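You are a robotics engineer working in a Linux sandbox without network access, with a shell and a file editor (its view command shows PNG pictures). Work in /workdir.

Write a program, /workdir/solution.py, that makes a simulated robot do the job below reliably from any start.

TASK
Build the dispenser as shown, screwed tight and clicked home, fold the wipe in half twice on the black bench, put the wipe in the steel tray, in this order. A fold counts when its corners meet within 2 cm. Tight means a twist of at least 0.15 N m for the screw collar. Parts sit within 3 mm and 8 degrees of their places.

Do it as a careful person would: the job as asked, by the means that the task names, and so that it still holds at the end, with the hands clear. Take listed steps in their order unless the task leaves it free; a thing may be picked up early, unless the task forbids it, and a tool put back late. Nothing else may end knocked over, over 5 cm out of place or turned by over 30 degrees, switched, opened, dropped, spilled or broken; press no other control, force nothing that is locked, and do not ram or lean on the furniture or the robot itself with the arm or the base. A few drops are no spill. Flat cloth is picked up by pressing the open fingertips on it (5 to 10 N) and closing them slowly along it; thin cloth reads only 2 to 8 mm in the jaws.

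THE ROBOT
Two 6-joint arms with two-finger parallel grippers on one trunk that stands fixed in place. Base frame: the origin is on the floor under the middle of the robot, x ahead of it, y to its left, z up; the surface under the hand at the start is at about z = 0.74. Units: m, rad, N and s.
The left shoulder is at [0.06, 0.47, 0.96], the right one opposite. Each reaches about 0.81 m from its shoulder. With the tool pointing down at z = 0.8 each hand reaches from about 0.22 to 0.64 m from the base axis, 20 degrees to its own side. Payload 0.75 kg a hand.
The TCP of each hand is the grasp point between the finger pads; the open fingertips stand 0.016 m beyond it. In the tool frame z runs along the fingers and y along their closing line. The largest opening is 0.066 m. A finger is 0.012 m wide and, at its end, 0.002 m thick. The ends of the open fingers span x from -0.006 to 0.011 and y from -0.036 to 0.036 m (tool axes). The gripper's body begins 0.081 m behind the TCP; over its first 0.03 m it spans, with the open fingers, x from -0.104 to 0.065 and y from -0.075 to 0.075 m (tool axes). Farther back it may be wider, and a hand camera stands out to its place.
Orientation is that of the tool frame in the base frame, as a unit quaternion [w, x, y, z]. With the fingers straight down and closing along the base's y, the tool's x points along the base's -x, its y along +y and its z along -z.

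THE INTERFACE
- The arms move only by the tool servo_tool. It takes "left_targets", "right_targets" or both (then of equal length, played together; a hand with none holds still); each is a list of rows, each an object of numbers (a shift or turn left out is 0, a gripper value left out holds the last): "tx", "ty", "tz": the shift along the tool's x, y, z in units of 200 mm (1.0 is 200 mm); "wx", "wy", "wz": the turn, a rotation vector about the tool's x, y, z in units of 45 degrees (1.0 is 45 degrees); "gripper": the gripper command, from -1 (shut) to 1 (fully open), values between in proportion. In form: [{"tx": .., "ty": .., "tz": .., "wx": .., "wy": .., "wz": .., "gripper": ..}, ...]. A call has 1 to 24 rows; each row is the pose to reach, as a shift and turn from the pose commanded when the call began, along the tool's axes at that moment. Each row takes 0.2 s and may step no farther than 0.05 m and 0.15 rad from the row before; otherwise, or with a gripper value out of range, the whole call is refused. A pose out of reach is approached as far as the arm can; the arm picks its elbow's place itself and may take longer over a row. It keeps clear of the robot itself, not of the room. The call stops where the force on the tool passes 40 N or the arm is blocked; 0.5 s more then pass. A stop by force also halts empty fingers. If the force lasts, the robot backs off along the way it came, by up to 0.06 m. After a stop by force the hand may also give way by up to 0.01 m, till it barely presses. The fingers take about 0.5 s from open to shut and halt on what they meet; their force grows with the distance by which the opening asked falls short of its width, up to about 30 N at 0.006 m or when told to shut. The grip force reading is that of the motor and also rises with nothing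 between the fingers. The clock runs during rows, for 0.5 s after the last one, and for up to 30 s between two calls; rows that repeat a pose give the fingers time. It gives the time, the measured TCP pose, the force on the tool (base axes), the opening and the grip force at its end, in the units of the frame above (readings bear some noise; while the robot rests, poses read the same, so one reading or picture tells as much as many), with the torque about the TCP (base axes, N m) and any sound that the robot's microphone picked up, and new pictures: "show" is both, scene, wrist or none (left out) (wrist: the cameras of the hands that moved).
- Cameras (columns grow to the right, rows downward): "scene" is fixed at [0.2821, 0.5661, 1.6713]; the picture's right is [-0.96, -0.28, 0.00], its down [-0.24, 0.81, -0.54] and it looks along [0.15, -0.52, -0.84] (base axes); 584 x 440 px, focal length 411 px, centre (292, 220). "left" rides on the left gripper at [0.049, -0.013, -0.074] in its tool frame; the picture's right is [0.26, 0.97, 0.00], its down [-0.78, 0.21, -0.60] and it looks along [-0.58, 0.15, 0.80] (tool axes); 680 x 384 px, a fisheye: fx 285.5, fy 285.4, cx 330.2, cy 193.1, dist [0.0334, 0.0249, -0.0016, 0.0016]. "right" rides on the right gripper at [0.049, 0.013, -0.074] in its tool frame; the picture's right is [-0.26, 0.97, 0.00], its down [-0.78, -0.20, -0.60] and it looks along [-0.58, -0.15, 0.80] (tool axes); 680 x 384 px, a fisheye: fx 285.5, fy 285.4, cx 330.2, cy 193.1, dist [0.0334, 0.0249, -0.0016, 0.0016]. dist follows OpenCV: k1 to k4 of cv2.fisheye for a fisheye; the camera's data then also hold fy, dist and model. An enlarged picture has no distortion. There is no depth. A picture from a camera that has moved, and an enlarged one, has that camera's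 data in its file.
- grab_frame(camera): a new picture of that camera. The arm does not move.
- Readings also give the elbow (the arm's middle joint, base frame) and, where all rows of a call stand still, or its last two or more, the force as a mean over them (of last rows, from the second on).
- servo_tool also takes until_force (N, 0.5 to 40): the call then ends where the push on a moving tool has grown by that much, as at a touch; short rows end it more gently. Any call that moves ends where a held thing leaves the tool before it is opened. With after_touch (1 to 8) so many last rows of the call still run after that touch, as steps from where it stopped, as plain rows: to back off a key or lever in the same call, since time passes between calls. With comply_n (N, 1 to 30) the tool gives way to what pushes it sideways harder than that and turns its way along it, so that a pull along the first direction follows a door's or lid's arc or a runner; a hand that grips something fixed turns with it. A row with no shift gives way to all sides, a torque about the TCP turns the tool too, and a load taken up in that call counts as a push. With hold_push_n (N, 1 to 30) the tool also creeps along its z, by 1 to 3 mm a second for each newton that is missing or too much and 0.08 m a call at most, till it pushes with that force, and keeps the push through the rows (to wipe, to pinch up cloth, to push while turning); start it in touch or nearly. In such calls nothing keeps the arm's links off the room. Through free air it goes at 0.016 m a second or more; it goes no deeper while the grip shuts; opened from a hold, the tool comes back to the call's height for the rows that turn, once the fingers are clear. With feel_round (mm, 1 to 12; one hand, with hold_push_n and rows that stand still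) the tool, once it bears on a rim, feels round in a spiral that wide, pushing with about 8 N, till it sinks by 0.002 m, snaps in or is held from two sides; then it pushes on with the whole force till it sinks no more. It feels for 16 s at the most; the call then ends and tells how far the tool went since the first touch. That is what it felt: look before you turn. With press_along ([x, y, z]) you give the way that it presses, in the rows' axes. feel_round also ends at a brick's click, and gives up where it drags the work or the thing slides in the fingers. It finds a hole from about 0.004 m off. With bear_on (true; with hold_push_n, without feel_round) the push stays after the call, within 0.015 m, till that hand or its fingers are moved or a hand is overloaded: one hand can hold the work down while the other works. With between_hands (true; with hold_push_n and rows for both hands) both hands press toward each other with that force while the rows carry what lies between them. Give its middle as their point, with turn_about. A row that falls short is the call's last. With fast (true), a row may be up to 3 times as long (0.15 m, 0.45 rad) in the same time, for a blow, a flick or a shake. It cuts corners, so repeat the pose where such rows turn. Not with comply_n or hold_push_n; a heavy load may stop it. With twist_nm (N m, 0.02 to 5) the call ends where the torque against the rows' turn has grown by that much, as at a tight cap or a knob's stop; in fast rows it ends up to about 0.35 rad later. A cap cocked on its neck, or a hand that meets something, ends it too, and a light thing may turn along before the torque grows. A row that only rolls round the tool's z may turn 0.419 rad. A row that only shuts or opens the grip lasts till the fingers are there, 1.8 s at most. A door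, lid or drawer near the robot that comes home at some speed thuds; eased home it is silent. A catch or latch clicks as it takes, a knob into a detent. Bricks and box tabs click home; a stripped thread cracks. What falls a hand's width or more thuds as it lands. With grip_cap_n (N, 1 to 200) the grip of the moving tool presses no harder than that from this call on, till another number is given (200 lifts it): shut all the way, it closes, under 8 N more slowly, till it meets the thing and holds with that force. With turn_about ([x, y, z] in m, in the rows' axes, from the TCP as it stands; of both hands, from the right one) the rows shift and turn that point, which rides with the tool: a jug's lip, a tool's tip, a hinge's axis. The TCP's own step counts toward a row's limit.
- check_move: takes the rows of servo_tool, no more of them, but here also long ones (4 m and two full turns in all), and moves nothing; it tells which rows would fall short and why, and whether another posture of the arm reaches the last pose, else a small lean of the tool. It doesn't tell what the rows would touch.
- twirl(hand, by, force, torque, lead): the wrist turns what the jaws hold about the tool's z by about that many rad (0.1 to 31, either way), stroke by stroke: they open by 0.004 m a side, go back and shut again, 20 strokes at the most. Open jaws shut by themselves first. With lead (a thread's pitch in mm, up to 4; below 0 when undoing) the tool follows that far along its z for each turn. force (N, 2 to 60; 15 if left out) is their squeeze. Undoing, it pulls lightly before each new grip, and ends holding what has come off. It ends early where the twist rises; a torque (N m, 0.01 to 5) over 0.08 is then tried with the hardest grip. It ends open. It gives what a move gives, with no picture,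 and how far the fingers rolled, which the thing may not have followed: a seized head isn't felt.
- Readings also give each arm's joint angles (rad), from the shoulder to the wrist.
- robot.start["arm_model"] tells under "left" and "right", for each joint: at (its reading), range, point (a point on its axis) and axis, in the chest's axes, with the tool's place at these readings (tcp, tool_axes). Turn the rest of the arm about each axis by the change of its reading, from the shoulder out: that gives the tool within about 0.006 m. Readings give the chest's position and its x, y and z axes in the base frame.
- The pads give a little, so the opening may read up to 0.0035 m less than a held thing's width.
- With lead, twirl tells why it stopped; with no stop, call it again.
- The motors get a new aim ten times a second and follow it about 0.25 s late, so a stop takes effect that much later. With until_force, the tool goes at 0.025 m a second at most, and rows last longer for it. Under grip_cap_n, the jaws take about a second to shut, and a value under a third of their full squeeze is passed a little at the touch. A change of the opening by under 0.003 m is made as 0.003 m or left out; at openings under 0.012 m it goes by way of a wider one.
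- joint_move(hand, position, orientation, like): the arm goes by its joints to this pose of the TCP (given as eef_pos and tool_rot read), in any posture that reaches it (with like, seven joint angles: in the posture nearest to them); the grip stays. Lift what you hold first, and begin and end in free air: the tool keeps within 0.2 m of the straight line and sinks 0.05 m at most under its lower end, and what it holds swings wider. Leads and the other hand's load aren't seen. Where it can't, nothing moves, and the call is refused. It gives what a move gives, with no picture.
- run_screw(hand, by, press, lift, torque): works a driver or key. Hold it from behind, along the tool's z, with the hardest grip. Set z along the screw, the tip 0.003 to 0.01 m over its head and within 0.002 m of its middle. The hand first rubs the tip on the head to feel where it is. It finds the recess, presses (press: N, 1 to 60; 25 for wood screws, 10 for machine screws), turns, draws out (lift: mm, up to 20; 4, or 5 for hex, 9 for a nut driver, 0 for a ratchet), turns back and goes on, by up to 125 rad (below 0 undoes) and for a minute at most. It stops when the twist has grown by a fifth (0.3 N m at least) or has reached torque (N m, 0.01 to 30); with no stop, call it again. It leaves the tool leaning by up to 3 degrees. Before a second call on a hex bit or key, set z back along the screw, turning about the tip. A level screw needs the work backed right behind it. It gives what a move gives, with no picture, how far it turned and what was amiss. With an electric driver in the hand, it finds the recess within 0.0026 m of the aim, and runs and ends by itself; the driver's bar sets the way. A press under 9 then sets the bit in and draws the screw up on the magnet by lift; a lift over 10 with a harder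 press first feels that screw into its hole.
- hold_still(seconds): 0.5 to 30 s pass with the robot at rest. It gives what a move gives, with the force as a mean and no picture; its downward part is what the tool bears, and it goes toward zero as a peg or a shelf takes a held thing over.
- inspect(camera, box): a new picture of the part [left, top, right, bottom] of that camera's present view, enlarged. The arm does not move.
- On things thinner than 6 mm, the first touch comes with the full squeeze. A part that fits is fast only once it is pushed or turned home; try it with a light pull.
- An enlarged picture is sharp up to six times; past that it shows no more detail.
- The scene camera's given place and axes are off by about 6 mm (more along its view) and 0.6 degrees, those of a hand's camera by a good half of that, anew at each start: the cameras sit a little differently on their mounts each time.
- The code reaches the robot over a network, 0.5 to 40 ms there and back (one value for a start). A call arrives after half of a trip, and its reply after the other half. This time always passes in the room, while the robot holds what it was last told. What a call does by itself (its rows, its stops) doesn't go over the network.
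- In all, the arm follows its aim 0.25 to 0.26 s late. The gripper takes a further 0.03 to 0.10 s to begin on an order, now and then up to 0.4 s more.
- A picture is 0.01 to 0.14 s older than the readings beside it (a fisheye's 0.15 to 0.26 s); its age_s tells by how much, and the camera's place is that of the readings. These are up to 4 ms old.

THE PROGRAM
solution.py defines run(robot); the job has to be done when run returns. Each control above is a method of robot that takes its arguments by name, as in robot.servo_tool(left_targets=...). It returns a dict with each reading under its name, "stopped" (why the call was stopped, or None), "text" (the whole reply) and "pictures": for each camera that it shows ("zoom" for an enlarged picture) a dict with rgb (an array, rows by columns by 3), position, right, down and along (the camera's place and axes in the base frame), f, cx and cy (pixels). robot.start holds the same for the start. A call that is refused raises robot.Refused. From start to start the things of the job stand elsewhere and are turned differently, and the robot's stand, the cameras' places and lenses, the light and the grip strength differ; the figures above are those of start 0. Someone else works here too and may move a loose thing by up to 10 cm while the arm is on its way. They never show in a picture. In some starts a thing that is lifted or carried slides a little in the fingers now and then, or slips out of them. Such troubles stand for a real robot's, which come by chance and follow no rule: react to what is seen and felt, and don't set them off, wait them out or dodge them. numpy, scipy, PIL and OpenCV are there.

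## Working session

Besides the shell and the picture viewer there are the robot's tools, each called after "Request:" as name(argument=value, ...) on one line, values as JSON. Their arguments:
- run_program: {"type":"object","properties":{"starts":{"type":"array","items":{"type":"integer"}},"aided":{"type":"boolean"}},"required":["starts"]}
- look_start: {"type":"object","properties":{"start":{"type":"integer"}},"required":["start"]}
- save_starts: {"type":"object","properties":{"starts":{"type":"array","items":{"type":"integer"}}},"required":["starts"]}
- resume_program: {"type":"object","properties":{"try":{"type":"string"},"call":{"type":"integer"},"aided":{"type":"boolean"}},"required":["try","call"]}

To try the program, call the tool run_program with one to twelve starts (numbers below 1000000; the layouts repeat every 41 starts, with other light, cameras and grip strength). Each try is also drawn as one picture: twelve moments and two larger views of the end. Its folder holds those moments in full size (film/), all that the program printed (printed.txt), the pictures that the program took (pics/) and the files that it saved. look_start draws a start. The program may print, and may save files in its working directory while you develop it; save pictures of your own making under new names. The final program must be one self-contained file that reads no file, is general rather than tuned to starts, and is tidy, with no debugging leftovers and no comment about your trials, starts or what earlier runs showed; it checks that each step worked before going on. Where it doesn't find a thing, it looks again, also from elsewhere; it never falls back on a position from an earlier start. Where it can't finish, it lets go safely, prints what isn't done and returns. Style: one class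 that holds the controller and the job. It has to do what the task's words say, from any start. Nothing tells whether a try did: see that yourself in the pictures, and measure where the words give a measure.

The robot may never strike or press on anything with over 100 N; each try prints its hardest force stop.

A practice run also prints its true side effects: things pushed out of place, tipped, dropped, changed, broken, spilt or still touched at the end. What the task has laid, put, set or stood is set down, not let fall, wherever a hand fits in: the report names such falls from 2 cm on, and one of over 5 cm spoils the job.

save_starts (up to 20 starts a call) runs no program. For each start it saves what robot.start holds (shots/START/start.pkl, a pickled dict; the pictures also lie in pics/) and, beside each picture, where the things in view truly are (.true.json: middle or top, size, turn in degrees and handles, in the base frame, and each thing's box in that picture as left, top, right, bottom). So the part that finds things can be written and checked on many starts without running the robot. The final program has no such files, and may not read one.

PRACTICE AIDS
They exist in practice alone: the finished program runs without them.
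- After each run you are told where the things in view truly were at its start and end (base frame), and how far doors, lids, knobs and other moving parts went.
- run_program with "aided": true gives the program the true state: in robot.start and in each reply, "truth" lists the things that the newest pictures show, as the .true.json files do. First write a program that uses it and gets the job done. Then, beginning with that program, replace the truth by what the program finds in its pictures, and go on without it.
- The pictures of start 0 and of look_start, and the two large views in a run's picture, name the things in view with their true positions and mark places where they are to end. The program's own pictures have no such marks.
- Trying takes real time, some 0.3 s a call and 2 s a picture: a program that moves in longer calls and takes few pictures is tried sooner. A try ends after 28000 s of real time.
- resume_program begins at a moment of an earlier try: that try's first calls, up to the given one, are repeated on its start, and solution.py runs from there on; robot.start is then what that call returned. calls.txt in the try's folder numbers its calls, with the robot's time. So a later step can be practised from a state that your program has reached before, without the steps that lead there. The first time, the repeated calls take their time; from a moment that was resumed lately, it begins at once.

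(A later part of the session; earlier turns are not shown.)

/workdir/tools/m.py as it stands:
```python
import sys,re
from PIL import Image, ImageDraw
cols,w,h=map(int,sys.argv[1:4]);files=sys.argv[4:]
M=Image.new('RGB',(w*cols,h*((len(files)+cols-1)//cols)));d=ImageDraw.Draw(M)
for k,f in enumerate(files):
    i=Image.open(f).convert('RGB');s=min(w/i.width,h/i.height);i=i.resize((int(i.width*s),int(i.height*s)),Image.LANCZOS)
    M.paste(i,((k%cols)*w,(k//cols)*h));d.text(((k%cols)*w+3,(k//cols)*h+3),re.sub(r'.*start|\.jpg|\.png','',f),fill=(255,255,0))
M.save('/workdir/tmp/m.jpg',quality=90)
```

```bash
cd /workdir && cat > tmp/gap.py <<'E'
import numpy as np,sys,json
from scipy.spatial.distance import pdist
for l in sys.stdin:
    s,c=l.split(' ',1);c=np.array(json.loads(c))*1000;print(s,'3D %.1f 2D %.1f'%(pdist(c).max(),pdist(c[:,:2]).max()))
E
python tmp/gap.py <<'E'
39 [[0.479, -0.259, 0.752], [0.482, -0.268, 0.755], [0.475, -0.271, 0.757], [0.48, -0.266, 0.745]]
40 [[0.508, -0.309, 0.755], [0.502, -0.308, 0.761], [0.495, -0.306, 0.759], [0.502, -0.307, 0.745]]
100 [[0.455, -0.208, 0.751], [0.438, -0.209, 0.751], [0.437, -0.204, 0.757], [0.451, -0.202, 0.746]]
101 [[0.463, -0.245, 0.748], [0.475, -0.256, 0.759], [0.465, -0.256, 0.752], [0.464, -0.244, 0.746]]
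103 [[0.467, -0.255, 0.752], [0.468, -0.262, 0.753], [0.463, -0.265, 0.758], [0.466, -0.263, 0.745]]
104 [[0.572, -0.413, 0.758], [0.548, -0.403, 0.75], [0.552, -0.402, 0.753], [0.566, -0.4, 0.745]]
105 [[0.434, -0.401, 0.746], [0.465, -0.413, 0.749], [0.458, -0.399, 0.748], [0.432, -0.399, 0.745]]
106 [[0.428, -0.246, 0.746], [0.422, -0.249, 0.747], [0.419, -0.247, 0.749], [0.413, -0.249, 0.747]]
107 [[0.505, -0.358, 0.748], [0.503, -0.361, 0.756], [0.494, -0.349, 0.75], [0.508, -0.356, 0.745]]
108 [[0.512, -0.253, 0.748], [0.511, -0.254, 0.752], [0.504, -0.255, 0.756], [0.511, -0.256, 0.745]]
109 [[0.503, -0.259, 0.746], [0.509, -0.257, 0.753], [0.506, -0.256, 0.753], [0.503, -0.257, 0.745]]
E
python tools/m.py 4 400 300 runs/044_start{39,40,100,101,102,103,104,105,106,107,108,109}/film/11_*.png
```

```text
39 3D 13.9 2D 12.6
40 3D 16.0 2D 13.3
100 3D 19.4 2D 18.4
101 3D 20.8 2D 16.3
103 3D 13.5 2D 10.8
104 3D 27.2 2D 26.0
105 3D 36.1 2D 35.8
106 3D 15.3 2D 15.3
107 3D 16.4 2D 15.7
108 3D 13.1 2D 8.2
109 3D 10.0 2D 6.3
```

View /workdir/tmp/m.jpg

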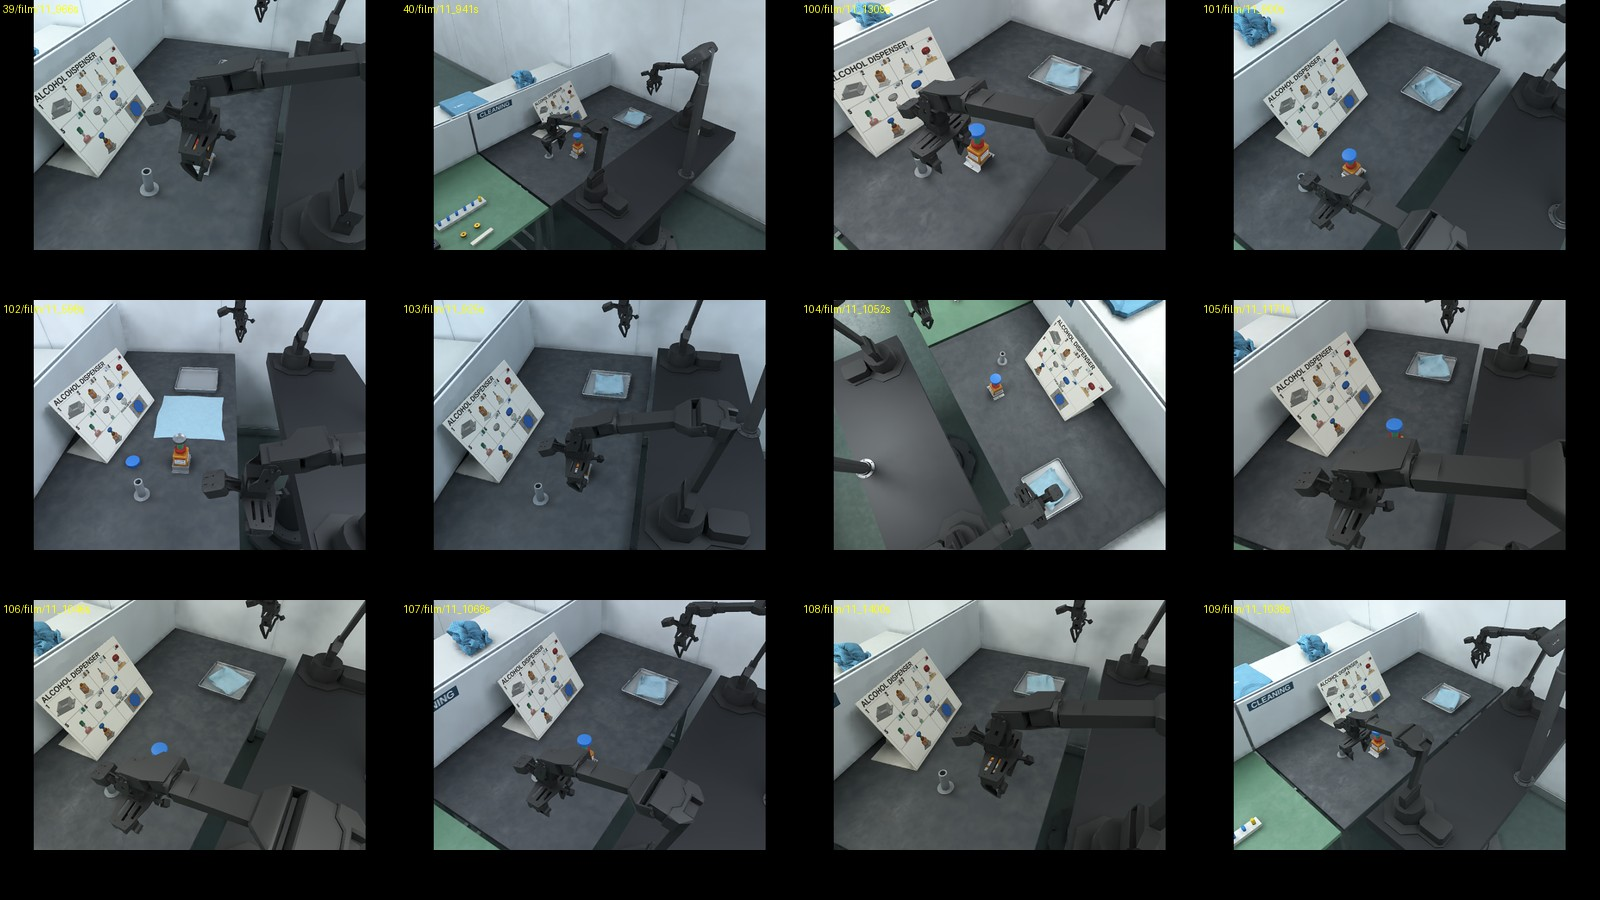

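View /workdir/runs/044_start102/film.png

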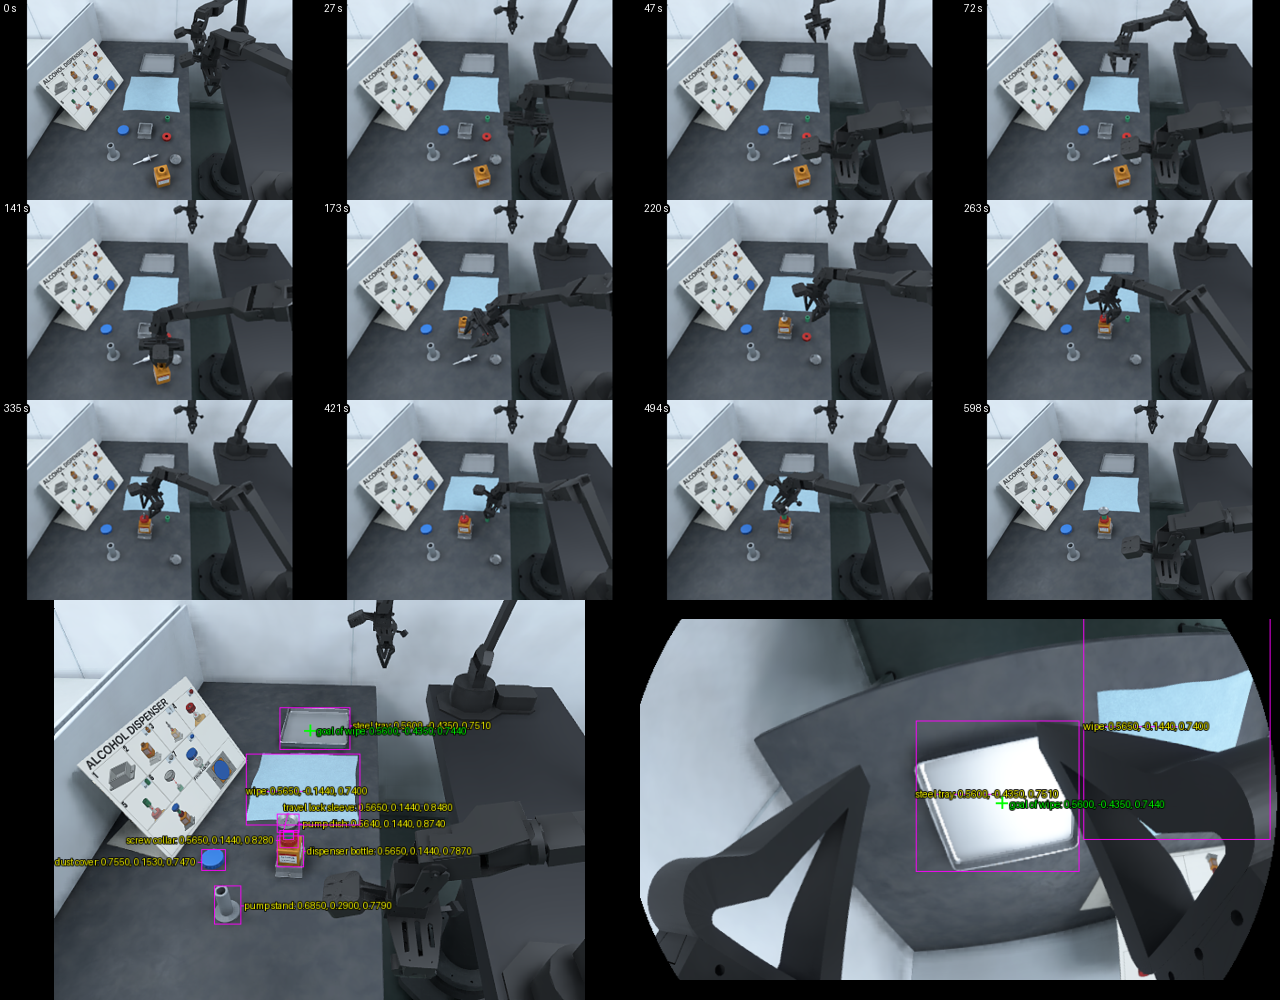

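```bash
cd /workdir; cat src/50_plan.py; wc -l src/*.py
```

```text
    # ------------------------------------------------------------------ keeping clear

    def obstacles(self, *spared):
        """Points on all that stands on the bench, but for the named things."""
        return np.vstack([ROBOT_STAND] + [apply(T, form.skin) for form, T in self.others(*spared) if form.bodies])

    @staticmethod
    def hand_points(T, opening):
        return apply(T, np.vstack([PALM_SKIN] + [(FINGER_SKIN + Y * opening / 2) * [1, side, 1] for side in (1, -1)]))

    def clearance(self, arm, T, opening, cloud, held=None):
        """Least room between the points and the arm at this pose, with what it holds; the palm keeps 8 mm more."""
        local = apply(inverse(T), cloud)
        local = local[norm(local + Z * 0.07) < 0.21]
        beside = local[norm(local + Z * 0.03) < 0.11]
        beside[:, 1] = np.abs(beside[:, 1]) - opening / 2
        tests = [(planes, local, 0.008) for planes in PALM_FACES] + [(planes, beside, 0) for planes in FINGER_FACES]
        rooms = [(points @ planes[:, :3].T + planes[:, 3]).max(1).min() - more for planes, points, more in tests if len(points)]
        if held and len(local):
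            inside, corners = apply(inverse(held.pose), local), held.form.corners
            rooms.append(np.maximum(corners.min(0) - inside, inside - corners.max(0)).max(1).min())
            rooms.append(apply(T @ held.pose, corners)[:, 2].min() - BENCH)
        q = self.joints(arm, T)
        forearm = -heading(q[0]) * np.sin(q[1] + q[2]) - Z * np.cos(q[1] + q[2])
        high = cloud[cloud[:, 2] > BENCH + 0.06] - apply(T, -Z * arm.lengths[2])
        rooms.append(norm(high - np.outer(np.clip(high @ forearm, 0, arm.lengths[1]), forearm)).min() - 0.045)
        return min(0.04, apply(T, np.vstack(PALM))[:, 2].min() - BENCH - 0.006, *rooms)

    def travel(self, arm, goal, opening=None):
        """Go to a pose in free air, over what stands in the way."""
        self.anchor(arm)
        other = self.left if arm is self.right else self.right
        start, cloud = self.tool(arm), np.vstack([self.obstacles(), self.hand_points(self.tool(other), other.width)])
        width = arm.width if opening is None else max(arm.width, opening)
        wanted = min(0.02, *[self.clearance(arm, T, width, cloud, arm.held) - 0.003 for T in (start, goal)])
        top = max(start[2, 3], goal[2, 3])
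        detours = [[]] + [[shifted(T, Z * (top + rise - T[2, 3]) - X * back * (T[0, 3] > 0.45)) for T in (start, goal)]
                          for rise, back in ((0, 0), (0.04, 0), (0.08, 0), (0.04, 0.06), (0.12, 0), (0.12, 0.08))]
        best = (-np.inf, None)
        for detour in detours:
            stops = [start] + [T for T in detour if min(norm((T - end)[:3, 3]) for end in (start, goal)) > 0.004] + [goal]
            path = np.vstack([self.line(arm, b, a) for a, b in zip(stops, stops[1:])])
            poses = [self.tool(arm, q) for q in path]
            room = min(self.clearance(arm, T, width, cloud, arm.held) - 0.05 * max(0, self.strain(arm, T) - 1.2) for T in poses)
            if room > best[0]:
                best = (room, path)
            if room >= wanted:
                break
        return self.drive([(arm, best[1], opening)], relax=True)

    def effort(self, arm, T, opening, cloud, rise):
        """Cost of coming down to a pose from so far above it; infinite if the arm can't or would hit something."""
        above = shifted(T, Z * rise)
        strain = max(self.strain(arm, T), self.strain(arm, above))
        if strain >= 1:
            return np.inf
        room = min(self.clearance(arm, shifted(T, Z * up), opening, cloud) for up in {0, min(0.012, rise), rise})
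        return np.inf if room < 0.0005 else 2 * strain ** 2 + 0.005 / room

    # ------------------------------------------------------------------ choosing grasps

    @staticmethod
    def grasp(height, roll, pitch):
        """The tool's pose in a part's frame: across its diameter at a height, pitched away from its axis."""
        R = turn(Z * roll) @ turn(Y * pitch) @ downward(0)
        return pose(Z * height - R @ PAD, R)

    def near_wipe(self, point, margin=0.02):
        return cv2.pointPolygonTest(self.outlines[0][:, :2].astype(np.float32), point[:2].tolist(), True) > -margin

    def off_bench(self, T, opening):
        """The pose, raised if the fingertips would come too near the bench or could catch the wipe."""
        tips = apply(T, block((-1, 9), (-500 * opening - 2, 500 * opening + 2), (16,)))
        return shifted(T, Z * max(0, BENCH + (0.0065 if self.near_wipe(T[:3, 3]) else 0.003) - tips[:, 2].min()))

    def plan_transfer(self, arm, name, grip, source, targets, rise, upright):
        """The best way to take a part from its pose to one of the target poses, or None.

        upright tells how much it matters that the tool stays near the part's axis.
        """
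        height, span = grip
        opening, cloud = min(OPENING, span + 0.015), self.obstacles(name)
        level = azimuth(source[2, :3]) if abs(source[2, 2]) < 0.98 else azimuth(source[:3, :3].T @ (source[:3, 3] - arm.shoulder))
        options = []
        for pitch in np.radians(np.arange(-150, 151, 10)):
            end_on = 0.8 * np.exp(-((pitch - 0.5) / 0.22) ** 2)     # seen along its axis, a part's tilt doesn't show
            for roll in level + np.arange(24) * np.pi / 12:
                T = self.off_bench(source @ self.grasp(height, roll, pitch), opening)
                if T[2, 2] < -0.6 and self.strain(arm, T) < 1:
                    twist = abs(self.joints(arm, T)[5] - arm.q[5])
                    cost = upright * pitch ** 2 + end_on + np.arccos(-T[2, 2]) ** 2 + 3 * T[2, 1] ** 2 + 0.04 * twist
                    options.append((cost, roll, pitch, T))
        best, ends = Record(cost=np.inf), {}
        for cost, roll, pitch, T in sorted(options, key=lambda option: option[0]):
            if cost < best.cost:
                cost += self.effort(arm, T, opening, cloud, 0.05)
            if cost >= best.cost:
                continue
            key = (roll if name == 'bottle' else 0.0, pitch)
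            if key not in ends:
                poses = [target @ self.grasp(height, *key) for target in targets]
                ends[key] = [(self.effort(arm, end, opening, cloud, rise), end) for end in poses if end[2, 2] < -0.3]
            for effort, end in ends[key]:
                total = cost + effort + 0.04 * np.abs(self.joints(arm, end) - self.joints(arm, T))[3:].sum()
                if total < best.cost:
                    best = Record(cost=total, start=T, end=end, pitch=pitch, point=Z * height, span=span, opening=opening)
        return best if best.cost < np.inf else None
   110 src/00_head.py
    72 src/05_shapes.py
   128 src/06_parts.py
    38 src/10_class.py
   228 src/20_arm.py
   251 src/30_vision.py
   209 src/40_survey.py
   108 src/50_plan.py
   504 src/60_build.py
   657 src/70_wipe.py
    38 src/80_job.py
     4 src/90_run.py
  2347 total
```

```bash
cd /workdir; cat src/60_build.py; cat src/80_job.py
```

```text
    # ------------------------------------------------------------------ close looks

    def hiders(self, arm, name, tool):
        """What may hide a thing from the hand at this pose; the parts on which it is stacked don't."""
        middle = apply(self.places[name].pose, self.places[name].form.middle)
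        gaps = {other: middle - apply(place.pose, place.form.middle) for other, place in self.places.items()}
        below = [other for other, gap in gaps.items() if norm(gap[:2]) < 0.012 and gap[2] > 0 and other != 'nest']
        return self.others(name, *below) + ([(arm.held.form, tool @ arm.held.pose)] if arm.held else [])

    def sight(self, arm, name, reach=0.012):
        """Take an enlarged look at a thing; gives its pose as seen from here, or None if it isn't at its place."""
        place = self.places[name]
        view = self.look(arm, apply(place.pose, place.form.corners))
        others = self.hiders(arm, name, self.tool(arm))
        start = self.search(view, place.form, [place.pose], reach, others)
        spread = np.minimum(np.hypot(place.spread, [0, 0, 0.001, 0.003, 0.003, 0]), [0.01] * 3 + [0.1] * 3)
        fit = self.fit([view], place.form, place.pose, spread, start, others=others)
        self.trace('sight ' + name, view, place.form, fit, place.pose, others)  # dev
        if fit.support < 0.45:
            return None
        seen = inverse(view.pose) @ fit.pose
        if norm(offset(place.pose, fit.pose, place.form.middle)[:3]) > 0.004:
            place = self.renew_place(name, fit.pose)
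        self.note_sighting(view, place, fit.pose, 0.1 * fit.firmness, 0.1 * fit.pull)
        self.recalibrate([view], (6, 3))
        return view.pose @ seen

    def renew_place(self, name, T=None):
        """A thing has been stirred or moved, so that earlier sightings no longer tell where it is."""
        place = self.places[name]
        T = place.pose if T is None else T
        return self.set_place(name, shifted(T, Z * (place.guess - T)[2, 3]), place.form, place.spread)

    def viewpoint(self, arm, name, poses):
        """The tool pose from which most of a thing is seen from near by, past the fingers and what they hold."""
        place, cloud = self.places[name], self.obstacles()

        def merit(T):
            views = [self.imagine(arm, shifted(T, 0.004 * heading(side))) for side in (0, 2.1, 4.2)]
            others = self.hiders(arm, name, T)
            count = min(len(self.edges(view, place.form, place.pose, others, count=40).points) for view in views)
            return (np.log(count + 1) - 3 * norm(apply(place.pose, place.form.middle) - T[:3, 3])
                    - 200 * max(0, 0.010 - self.clearance(arm, T, arm.width, cloud, arm.held))
                    - 10 * max(0, self.strain(arm, T) - 0.9))

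        return max(poses, key=merit)

    def visit(self, arm, name, rotation):
        """Go and look at a thing, with the tool's axes as given."""
        place = self.places[name]
        top = apply(place.pose, place.form.middle)
        top[2] = apply(place.pose, place.form.corners)[:, 2].max()
        spots = [(x, y, z) for z in (0.045, 0.08, 0.12) for y in (-0.004, -0.035) for x in (0.002, 0.022)]
        if arm.width < OPENING - 0.004:
            self.jaws(arm, OPENING)
        self.travel(arm, self.viewpoint(arm, name, [pose(top - rotation @ spot, rotation) for spot in spots]))
        return self.sight(arm, name)

    def check_held(self, arm):
        """Measure how the part sits in the fingers; tells whether it could be made out."""
        held = arm.held
        view = self.look(arm, apply(self.tool(arm) @ held.pose, held.form.corners))
        tool = self.tool(arm, view.q)
        guess, pivot = tool @ held.pose, apply(tool, PAD)
        best = Record(support=0.45, pose=None)
        for spin in (0, -0.1, 0.1, -0.2, 0.2, -0.3, 0.3) if held.form.sides > 1 else (0,):
            for tilt in (0, -0.2, 0.2, -0.4, 0.4):
                if best.support < 0.8:
                    spun = turned(guess, guess[:3, 2] * spin)
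                    tries = [turned(spun, tool[:3, 1] * (tilt + more), pivot) for more in (0, -0.07, 0.07)]
                    start = self.search(view, held.form, tries, 0.01)
                    fit = self.fit([view], held.form, guess, (0.004, 0.002, 0.004, 0.05, 0.15, 0.1), start, tool[:3, :3])
                    best = max(best, fit, key=lambda each: each.support)
        self.trace('held ' + held.name, view, held.form, fit if best.pose is None else best, guess)  # dev
        if best.pose is not None:
            held.pose = inverse(tool) @ best.pose
        return best.pose is not None

    # ------------------------------------------------------------------ things gone astray

    def lose(self, name, reason, last=None):
        """Give up a thing's place and with it the present attempt."""
        place = self.places.pop(name, None)
        self.missing[name] = place.pose[:3, 3] if last is None else last
        raise Mishap(f'the {name} {reason}')

    def check_grip(self, arm, reply):
        """End the attempt if the held part has left the fingers."""
        if arm.held and (arm.width < arm.held.span - 0.004 or 'left the tool' in str(reply['stopped'])):
            name, last = arm.held.name, self.tool(arm)[:3, 3]
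            self.probe(name, 'slipped')  # dev
            self.let_go(arm, arm.held.opening)
            self.lose(name, 'slipped out of the fingers', last)

    def find(self, name):
        """Look for a thing round the spot where it was last, then over all that side of the bench."""
        arm, views = self.left, []
        if name in self.missing:
            way = (self.missing[name] - arm.shoulder)[:2]
            spot = arm.shoulder[:2] + unit(way) * np.clip(norm(way) - 0.02, 0.3, 0.54)
            lean = np.clip((norm(way) - 0.42) * 2.2, 0.1, 0.6)
            views = self.tour(arm, [(*spot + 0.05 * side * heading(azimuth(way) + np.pi / 2)[:2], 0.9,
                                     azimuth(way) + 0.8 * side, lean, azimuth(way)) for side in (-1, 0, 1)])
            if self.locate(name, views, (self.missing[name], 0.14)):
                return
        if not self.locate(name, views + self.tour(arm, STATIONS['left']), PARTS_AREA):
            raise Mishap(f'the {name} is nowhere to be seen')

    def persist(self, step, *arguments, attempts=6):
        """Try a step till it works."""
        for attempt in range(1, attempts + 1):
            try:
                return step(*arguments)
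            except Mishap as mishap:
                self.note('MISHAP', mishap)  # dev
                if attempt == attempts:
                    raise Unfinished(mishap) from None
                print(f'Trying again: {mishap}.')

    # ------------------------------------------------------------------ handling parts

    def rise(self, arm, height):
        self.move(arm, shifted(self.tool(arm), Z * height), speed=0.015, free=False)

    def lower(self, arm, goal, heights):
        """Sink through these heights over a pose; gives the height reached, or that at which the hand is held up."""
        for height in heights:
            self.move(arm, shifted(goal, Z * height), speed=0.006, free=False, steady=True)
            reached = offset(goal, self.tool(arm), PAD)[2]
            self.note('lower', height, offset(goal, self.tool(arm), PAD)[:3], arm.force[2])  # dev
            if reached > height + 0.005:
                break
        return reached

    def pick(self, arm, name, plan):
        """Take a part off the bench by the planned grasp."""
        source, point = self.places[name].pose, plan.point
        self.note('plan', name, plan.cost, plan.pitch, self.joints(arm, plan.start), self.joints(arm, plan.end))  # dev
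        seen = self.visit(arm, name, plan.start[:3, :3])
        if seen is None:
            self.lose(name, 'has been moved')
        shift = offset(source, seen, point)[:3]
        if norm(shift) > 0.007:
            raise Mishap(f'the {name} has been moved')
        goal = self.off_bench(shifted(turned(plan.start, swing(source[:3, 2], seen[:3, 2]), apply(source, point)), shift),
                              plan.opening)
        self.travel(arm, shifted(goal, Z * 0.028), plan.opening)
        if self.lower(arm, goal, (0.012, 0)) < 0.005:
            self.settle(arm, goal, PAD, 0.0018)
            self.jaws(arm, 0, grip_cap_n=200)
        self.note('gripped', arm.width, offset(goal, self.tool(arm), PAD))  # dev
        if abs(arm.width - plan.span) > 0.0035:
            self.let_go(arm, plan.opening)
            self.lose(name, 'was not between the fingers')
        arm.held = Record(name=name, form=self.places.pop(name).form, pose=inverse(self.tool(arm)) @ seen,
                          span=plan.span, opening=plan.opening, source=goal)
        arm.held.pose[1, 3] -= apply(arm.held.pose, point)[1]
        self.rise(arm, 0.03 + STEPS[name].clear * (seen[2, 3] > BENCH + 0.06))

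    def let_go(self, arm, opening):
        """Stop pushing, open the jaws and draw the hand clear."""
        arm.held = None
        self.ease(arm)
        self.jaws(arm, opening)
        self.rise(arm, 0.035)

    def free_spots(self, arm, name):
        """The three roomiest spots, within easy reach, on or just beside the part of the bench where the parts stood."""
        grid = np.mgrid[0.25:0.7:0.02, -0.1:0.7:0.02].reshape(2, -1).T
        outside = np.maximum((np.c_[grid, np.ones(len(grid))] @ self.ground.T).max(1) + 0.01, 0)
        cloud = np.vstack([self.obstacles(name), resample(self.outlines[0], 0.02)[0]])
        room = np.minimum(np.minimum(cKDTree(cloud[:, :2]).query(grid)[0], grid[:, 0] - self.front_edge()), 0.12)
        merit = room - 0.25 * np.abs(norm(grid - arm.shoulder[:2]) - 0.42) - 0.2 * outside - (outside > 0.07)
        spots = []
        for _ in range(3):
            spots.append(np.r_[grid[merit.argmax()], BENCH])
            merit -= norm(grid - spots[-1][:2]) < 0.08
        return spots

    def front_edge(self):
        return self.places['nest'].pose[0, 3] - NEST_SETBACK

    def resting_poses(self, name, spot, yaws):
        """Poses in which a part lies on a spot of the bench, with room round it."""
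        form, near = FORMS[name], cKDTree(self.obstacles(name)[:, :2])
        centred = shifted(form.rest, -apply(form.rest, form.middle) * [1, 1, 0])
        poses = [pose(spot, turn(Z * yaw)) @ centred @ pose(rotation=turn(Z * roll))
                 for yaw in yaws for roll in ((0, np.pi) if name == 'pump' else (0,))]
        return [T for T in poses if near.query(apply(T, form.skin)[:, :2])[0].min() > 0.02]

    def set_down(self, arm, goal):
        """Put the held part on the bench with the tool at about this pose."""
        held = arm.held
        self.travel(arm, shifted(goal, Z * 0.03))
        self.check_held(arm)
        goal = shifted(goal, Z * (BENCH - apply(goal @ held.pose, held.form.corners)[:, 2].min()))
        self.lower(arm, self.off_bench(goal, arm.width), (0.01, -0.001))
        part = self.tool(arm) @ held.pose
        self.let_go(arm, held.opening)
        yaw = azimuth(part[:, 2 if held.name == 'pump' else 0])
        self.set_place(held.name, pose([*part[:2, 3], BENCH], turn(Z * yaw)) @ held.form.rest)

    def put_aside(self, arm):
        """Set the held part down where there is room."""
        held, cloud = arm.held, self.obstacles()
        poses = [target @ inverse(held.pose) for spot in self.free_spots(arm, held.name)
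                 for target in self.resting_poses(held.name, spot, np.arange(12) * np.pi / 6)] + [held.source]
        costs = [min(self.effort(arm, self.off_bench(T, held.opening), held.opening, cloud, 0.04), 50)
                 + norm((T - held.source)[:3, 3]) + 20 * self.near_wipe(T[:3, 3]) for T in poses]
        self.set_down(arm, poses[np.argmin(costs)])

    def shift_part(self, arm, name, limit):
        """Move a part to where it is easier to take, if the grasp then costs less than the limit; tells whether it has."""
        yaws = np.arange(12) * np.pi / 6
        stops = [self.resting_poses(name, spot, group) for spot in self.free_spots(arm, name)
                 for group in (yaws[:, None] if name == 'pump' else [yaws])]
        onward = [(plan.cost, targets) for targets in stops if targets and (plan := self.plan_fitting(arm, name, targets[0]))]
        limit = min([limit] + [cost + 0.6 for cost, _ in onward])
        targets = [target for cost, group in onward if cost < limit for target in group]
        plans = [self.plan_transfer(arm, name, grip, self.places[name].pose, targets, 0.04, 0) for grip in GRIPS[name]]
        plan = min(filter(None, plans), key=lambda plan: plan.cost + 20 * norm(plan.point), default=None)
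        if plan:
            self.pick(arm, name, plan)
            self.set_down(arm, plan.end)
        return plan is not None

    # ------------------------------------------------------------------ the dispenser

    def level(self, name):
        """Height of a part's origin when it has been put in its place."""
        if name == 'nest':
            return BENCH
        step = STEPS['pump' if name == 'stem' else name]
        return self.level(step.onto) + step.seat

    def seats(self, name):
        """The poses in which a part may end."""
        nest = self.places['nest'].pose
        turns = azimuth(nest[:, 0]) + np.linspace(0, 2 * np.pi, 4 if name == 'bottle' else 24, endpoint=False)
        return [pose([*nest[:2, 3], self.level(name)], turn(Z * angle)) for angle in turns]

    def plan_fitting(self, arm, name, source=None):
        source = self.places[name].pose if source is None else source
        return self.plan_transfer(arm, name, GRIPS[name][0], source, self.seats(name), STEPS[name].clear + 0.016, 1.5)

    def awkward_parts(self, arm):
        """The parts that will be hard or impossible to get at when their turn has come, each with its cost."""
        present, costs = dict(self.places), {}
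        for name in STEPS:
            plan = self.plan_fitting(arm, name)
            costs[name] = plan.cost if plan else np.inf
            self.set_place(name, self.seats(name)[0])
        self.places = present
        return {name: cost for name, cost in costs.items() if cost > AWKWARD}

    def uncover(self, name):
        """If the wipe touches a part, slide it away, so that the fingers don't catch it."""
        outline, skin = self.outlines[0], apply(self.places[name].pose, FORMS[name].skin)
        if any(self.near_wipe(point, 0.003) for point in skin):
            self.find_tray(name)
            results = [outline + 0.06 * heading(way) for way in np.arange(12) * np.pi / 6]
            plan = cheapest(*[self.plan_slide(outline, result, 60 - 200 * norm(result.mean(0) - skin.mean(0)), 100)
                              for result in results])
            self.note('UNCOVER', name, plan.cost, getattr(plan, 'result', None))  # dev
            if plan.cost < np.inf:
                self.slide(plan.routes)
                self.outlines = [plan.result]
            self.park(self.right)

    def lay_out(self):
        """Make sure of all the parts, and fetch forward those that the dispenser would stand in the way of."""
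        for name in ('nest', *STEPS):
            if name not in self.places:
                self.find(name)
        for name in STEPS:
            self.uncover(name)
        for _ in STEPS:
            if not any(self.shift_part(self.left, name, cost - 2) for name, cost in self.awkward_parts(self.left).items()):
                break

    def tool_for(self, arm, rotation, origin, yaw=None):
        """The tool pose, with axes near these, that holds the part upright at this place."""
        part = rotation @ arm.held.pose[:3, :3]
        part = turn(swing(part[:, 2], Z)) @ part
        if yaw is not None:
            part = turn(Z * wrap(yaw - azimuth(part[:, 0]), np.pi / 2)) @ part
        return pose(origin, part) @ inverse(arm.held.pose)

    def line_up(self, arm, rotation):
        """Look at the work and at the held part from close by; gives the tool pose that seats the part, or None."""
        name = arm.held.name
        step, place = STEPS[name], self.places[STEPS[name].onto]
        yaw = azimuth(place.pose[:, 0]) if name == 'bottle' else None
        above = self.tool_for(arm, rotation, place.pose[:3, 3] + Z * (step.seat + step.clear + 0.016), yaw)
        asides = [Z * 0] + [far * heading(side) for far in (0.018, 0.032, 0.05) for side in np.arange(8) * np.pi / 4]
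        self.travel(arm, self.viewpoint(arm, step.onto, [shifted(above, aside) for aside in asides]))
        base = self.sight(arm, step.onto, 0.008)
        base = place.pose if base is None else base
        if not self.check_held(arm):
            return None
        top = apply(base, Z * place.form.corners[:, 2].max())
        return self.tool_for(arm, rotation, np.r_[top[:2], base[2, 3] + step.seat], yaw)

    def enter(self, arm, goal):
        """Ease the held part past the edge on which it may catch; tells whether it has got past."""
        step = STEPS[arm.held.name]
        nose = apply(arm.held.pose, Z * arm.held.form.corners[:, 2].min())
        slant = self.slant(arm, apply(goal, nose) + Z * step.rim)
        ready = shifted(goal, Z * step.rim - slant * 0.004)
        self.move(arm, ready, speed=0.008, relax=True)
        self.settle(arm, ready, nose, step.play / 3)
        self.before = offset(ready, self.tool(arm), nose)[:3]  # dev
        for _ in range(3):
            depth = step.rim - offset(goal, self.tool(arm), nose)[2]
            if depth < 0.004:
                self.nudge(arm, nose, slant * max(0.0045 - depth, 0.003))
        depth = step.rim - offset(goal, self.tool(arm), nose)[2]
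        self.after = offset(shifted(goal, Z * step.rim + slant * depth), self.tool(arm), nose)[:3], depth  # dev
        self.note('entered', depth * 1000, self.before + slant * self.before[2], self.after[0], arm.force[2])  # dev
        if depth < 0.001 or not step.floor:
            return depth > 0.0025
        rim, seen = (goal @ arm.held.pose)[2, 3] + step.rim, self.check_held(arm)
        part = self.tool(arm) @ arm.held.pose
        return seen and part[2, 3] + 0.025 * norm(part[:2, 2]) < rim - 0.0015

    def insert(self, arm, rotation):
        """Bring the held part down onto its seat, lifting it and lining it up anew if it catches."""
        name = arm.held.name
        step = STEPS[name]
        for attempt in range(20):
            goal = self.line_up(arm, turn(Z * 0.13 * np.sin(2 * attempt)) @ rotation)
            if goal is None:
                break
            goal = shifted(goal, heading(2.4 * attempt) * 0.00065 * np.sqrt(max(0, attempt - 1)))
            above = shifted(goal, Z * (step.clear + 0.014))
            self.travel(arm, above)
            if self.enter(arm, goal) and self.lower(arm, goal, np.arange(-0.002, step.rim - 0.008, 0.015)[::-1]) < 0.0045:
                return goal
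            self.probe(name, 'caught')  # dev
            self.move(arm, above, speed=0.008, free=False)
            self.stir()
        self.put_aside(arm)
        raise Mishap(f'the {name} would not go on')

    def stir(self):
        """The bottle is loose in the nest: after a touch, all that is built may stand a little differently."""
        for name in self.built:
            self.renew_place('stem' if name == 'pump' else name)

    def push_home(self, arm, name, goal):
        """Press a push fit till it snaps: first in the grip, then with the fingertips on its middle."""
        held, rotation = arm.held, goal[:3, :3]
        for force in (10, 17):
            if 'snap' not in self.sounds:
                self.press(arm, held.pose[:3, 3], force)
                self.note('press', force, offset(goal, self.tool(arm), PAD), arm.force)  # dev
                self.probe(name, 'pressed')  # dev
        top = apply(self.tool(arm) @ held.pose, Z * STEPS[name].floor)
        self.let_go(arm, held.opening)
        if 'snap' not in self.sounds:
            self.jaws(arm, 0)
            touch = pose(top - rotation @ TIP, rotation)
            self.move(arm, shifted(touch, Z * 0.012), speed=0.01, relax=True)
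            self.settle(arm, shifted(touch, Z * 0.012), TIP, 0.001)
            self.lower(arm, touch, (0.003, -0.003))
            for force in (18, 25, 31):
                if 'snap' not in self.sounds:
                    self.press(arm, TIP, force)
                    self.note('press top', force, offset(touch, self.tool(arm), TIP), arm.force)  # dev
                    self.probe(name, 'pressed')  # dev
            self.ease(arm)
            self.rise(arm, 0.03)

    def fit_part(self, name):
        """Put the next part in its place and see that it is there."""
        arm, step = self.left, STEPS[name]
        for needed in (step.onto, name):
            if needed not in self.places:
                self.find(needed)
        for last_chance in (False, True):
            plan = self.plan_fitting(arm, name)
            if last_chance or (plan and plan.cost < AWKWARD) or not self.shift_part(arm, name, plan.cost - 2 if plan else np.inf):
                break
        if not plan:
            self.lose(name, "can't be reached where it is")
        self.pick(arm, name, plan)
        self.sounds = ''
        goal = self.insert(arm, plan.end[:3, :3])
        part = self.tool(arm) @ arm.held.pose
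        if step.floor:
            self.push_home(arm, name, goal)
        else:
            self.let_go(arm, plan.opening)
        self.stir()
        height = self.level(name)
        self.set_place(name, pose([*part[:2, 3], height], turn(Z * azimuth(part[:, 0]))), spread=(1, 1, 0.004, 0.05, 0.05, 1))
        seen = self.check_fitted(arm, name)
        self.probe(name, 'done')  # dev
        if step.floor:
            if 'snap' not in self.sounds:
                raise Mishap(f'the {name} has not snapped home')
        elif seen is None:
            self.lose(name, 'has not stayed in its place')
        elif seen[2, 3] > height + 0.005 or seen[2, 2] < np.cos(0.13):
            raise Mishap(f'the {name} is not right down')
        part = self.places.pop(name).pose
        self.set_place('stem' if name == 'pump' else name, pose([*part[:2, 3], height], turn(Z * azimuth(part[:, 0]))),
                       spread=(1, 1, 0.002 if name == 'collar' else 0.0005, 0.006, 0.006, 1))
        self.built.append(name)

    def check_fitted(self, arm, name):
        """Look at a part that has been put in its place, from other sides too if it doesn't show; gives its pose or None."""
        way, roll = (self.places[name].pose[:3, 3] - arm.shoulder)[:2], np.clip(arm.q[5], -2.3, 2.3)
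        for back in (0, 0.7, 1.4):
            yaw, lean = azimuth(way) - roll + back * np.sign(roll), np.clip((norm(way) - 0.42) * 2.4, -0.3, 0.6)
            seen = self.visit(arm, name, downward(yaw, lean, azimuth(way)))
            if seen is not None:
                break
        return seen

    def plan_stroke(self, arm):
        """A stroke round the collar, as long as the arm has room for and one call can watch: its angle and first tool axes."""
        centre, cloud = self.places['collar'].pose[:3, 3] + Z * 0.0055, self.obstacles('collar', 'bottle')
        first, best = azimuth(centre - arm.shoulder) + 2.7, (0.0, None)
        for pitch in (0, 0.2, 0.35, 0.5, 0.65):
            rotations = [turn(Z * (first - 0.1 * i)) @ downward(0, pitch) for i in range(55)]
            poses = [pose(centre - R @ HUB, R) for R in rotations]
            usable = [max(self.strain(arm, T), self.strain(arm, shifted(T, Z * 0.03)) - 0.2) < 0.75
                      and self.clearance(arm, T, OPENING, cloud) > 0.004 for T in poses]
            for run, in ndimage.find_objects(ndimage.label(usable)[0]):
                steps = min(run.stop - run.start - 1, 23)
                if 0.1 * steps > 1.3 * best[0]:
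                    best = (0.1 * steps, rotations[(run.start + run.stop - 1 - steps) // 2])
        if best[0] < 0.3:
            raise Unfinished('the arm has no room to turn the collar')
        return best

    def on_collar(self, arm, centre):
        """Tells whether the jaws are shut across the middle of the collar."""
        stray = norm((apply(self.tool(arm), HUB) - centre)[:2])
        return abs(arm.width - GRIPS['collar'][0][1]) < 0.004 and stray < 0.007

    def tighten(self, arm, centre):
        """Twist the collar with the hardest grip; tells whether it withstands far more than it has to."""
        self.jaws(arm, 0, grip_cap_n=200)
        for _ in range(6):
            self.press(arm, HUB, 3, twist=0.55)
            self.note('tighten', apply(self.tool(arm), HUB) - centre, arm.width, arm.force, arm.torque[2])  # dev
            if arm.torque[2] > 0.42 or not self.on_collar(arm, centre):
                break
        return arm.torque[2] > 0.42

    def stroke(self, arm, angle, rotation):
        """Turn the collar on with a light grip and, where it stops, tighten it; tells whether it is tight."""
        seen = self.visit(arm, 'collar', rotation)
        seen = self.check_fitted(arm, 'collar') if seen is None else seen
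        if seen is None:
            raise Mishap('the collar is not to be seen on the bottle')
        centre = seen[:3, 3] + Z * 0.0055
        goal = pose(centre - rotation @ HUB, rotation)
        self.travel(arm, shifted(goal, Z * 0.025))
        self.move(arm, goal, 0.056, speed=0.01, relax=True)
        self.settle(arm, goal, HUB, 0.001)
        self.jaws(arm, 0, grip_cap_n=16)
        if not self.on_collar(arm, centre):
            self.let_go(arm, 0.056)
            raise Mishap('the collar was not between the fingers')
        start, load = self.tool(arm), self.loading(arm, HUB, force=3)
        angles = np.linspace(0, angle, round(angle / 0.1) + 1)[1:]
        path = [self.joints(arm, shifted(turned(goal, -Z * a, centre), -Z * LEAD * a)) + load for a in angles]
        reply = self.drive([(arm, path, None)], free=False, steady=rotation[2, 2] < -0.999, twist_nm=0.18)
        done = -turn_vector(self.tool(arm)[:3, :3] @ start[:3, :3].T)[2]
        self.note('turn', angle, rotation[2, 2], done, offset(goal, self.tool(arm), HUB)[:3], arm.force, arm.torque[2], reply['stopped'])  # dev
        self.probe('collar', 'turn')  # dev
        tight = bool(reply['stopped']) and self.on_collar(arm, centre) and self.tighten(arm, centre)
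        self.let_go(arm, 0.056)
        place = self.places['collar']
        place.guess[2, 3] = max(place.guess[2, 3] - LEAD * done, self.level('pump') + COLLAR_HOME)
        self.stir()
        return tight

    def screw_collar(self):
        """Screw the collar down stroke by stroke, and see that it is tight only once it is right down."""
        arm = self.left
        angle, rotation = self.plan_stroke(arm)
        if not any(self.stroke(arm, angle, rotation) for _ in range(int(16 / angle) + 2)):
            raise Mishap('the collar does not get tight')
        seen = self.check_fitted(arm, 'collar')
        self.probe('collar', 'screwed')  # dev
        if seen is None or seen[2, 3] > self.level('pump') + COLLAR_HOME + 0.0035:
            raise Mishap('the collar has jammed before it was down')

    def build_dispenser(self):
        self.persist(self.lay_out)
        for name in STEPS:
            self.persist(self.fit_part, name)
            if name == 'collar':
                self.persist(self.screw_collar, attempts=3)
            self.save(name)  # dev

    def note(self, *words): pass  # dev
    def trace(self, *words): pass  # dev
    def probe(self, *words): pass  # dev

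    # ------------------------------------------------------------------ the job

    def fold_twice(self):
        self.stand_back()
        self.persist(self.find_tray, attempts=2)
        for room, limit in ((0.015, 80), (0.009, 600)):
            self.rate_sites(room, limit)
            if sum(site.cost < np.inf for site in self.sites) > 2:
                break
        self.persist(self.fold_wipe, attempts=3)

    def check_dispenser(self):
        self.stand_back()
        if self.check_fitted(self.left, 'cover') is None:
            raise Unfinished('it is no longer to be seen in its nest')

    def withdraw(self):
        """Set down what the hands still hold and take them away."""
        try:
            if self.left.held:
                self.put_aside(self.left)
        except Mishap as mishap:
            print(f'While letting go, {mishap}.')
        self.stand_back()

    def work(self):
        steps = [('look over the bench', self.survey), ('build the dispenser', self.build_dispenser),
                 ('fold the wipe twice', self.fold_twice),
                 ('put the wipe in the tray', lambda: self.persist(self.lay_in_tray, attempts=3)),
                 ('see that the dispenser still stands', self.check_dispenser)]
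        try:
            while steps:
                steps[0][1]()
                print(f'Done: {steps.pop(0)[0]}.')
        except (Unfinished, ValueError, self.robot.Refused) as trouble:
            print(f"Not done: {', '.join(name for name, _ in steps)}, because {trouble}.")
        self.withdraw()
```

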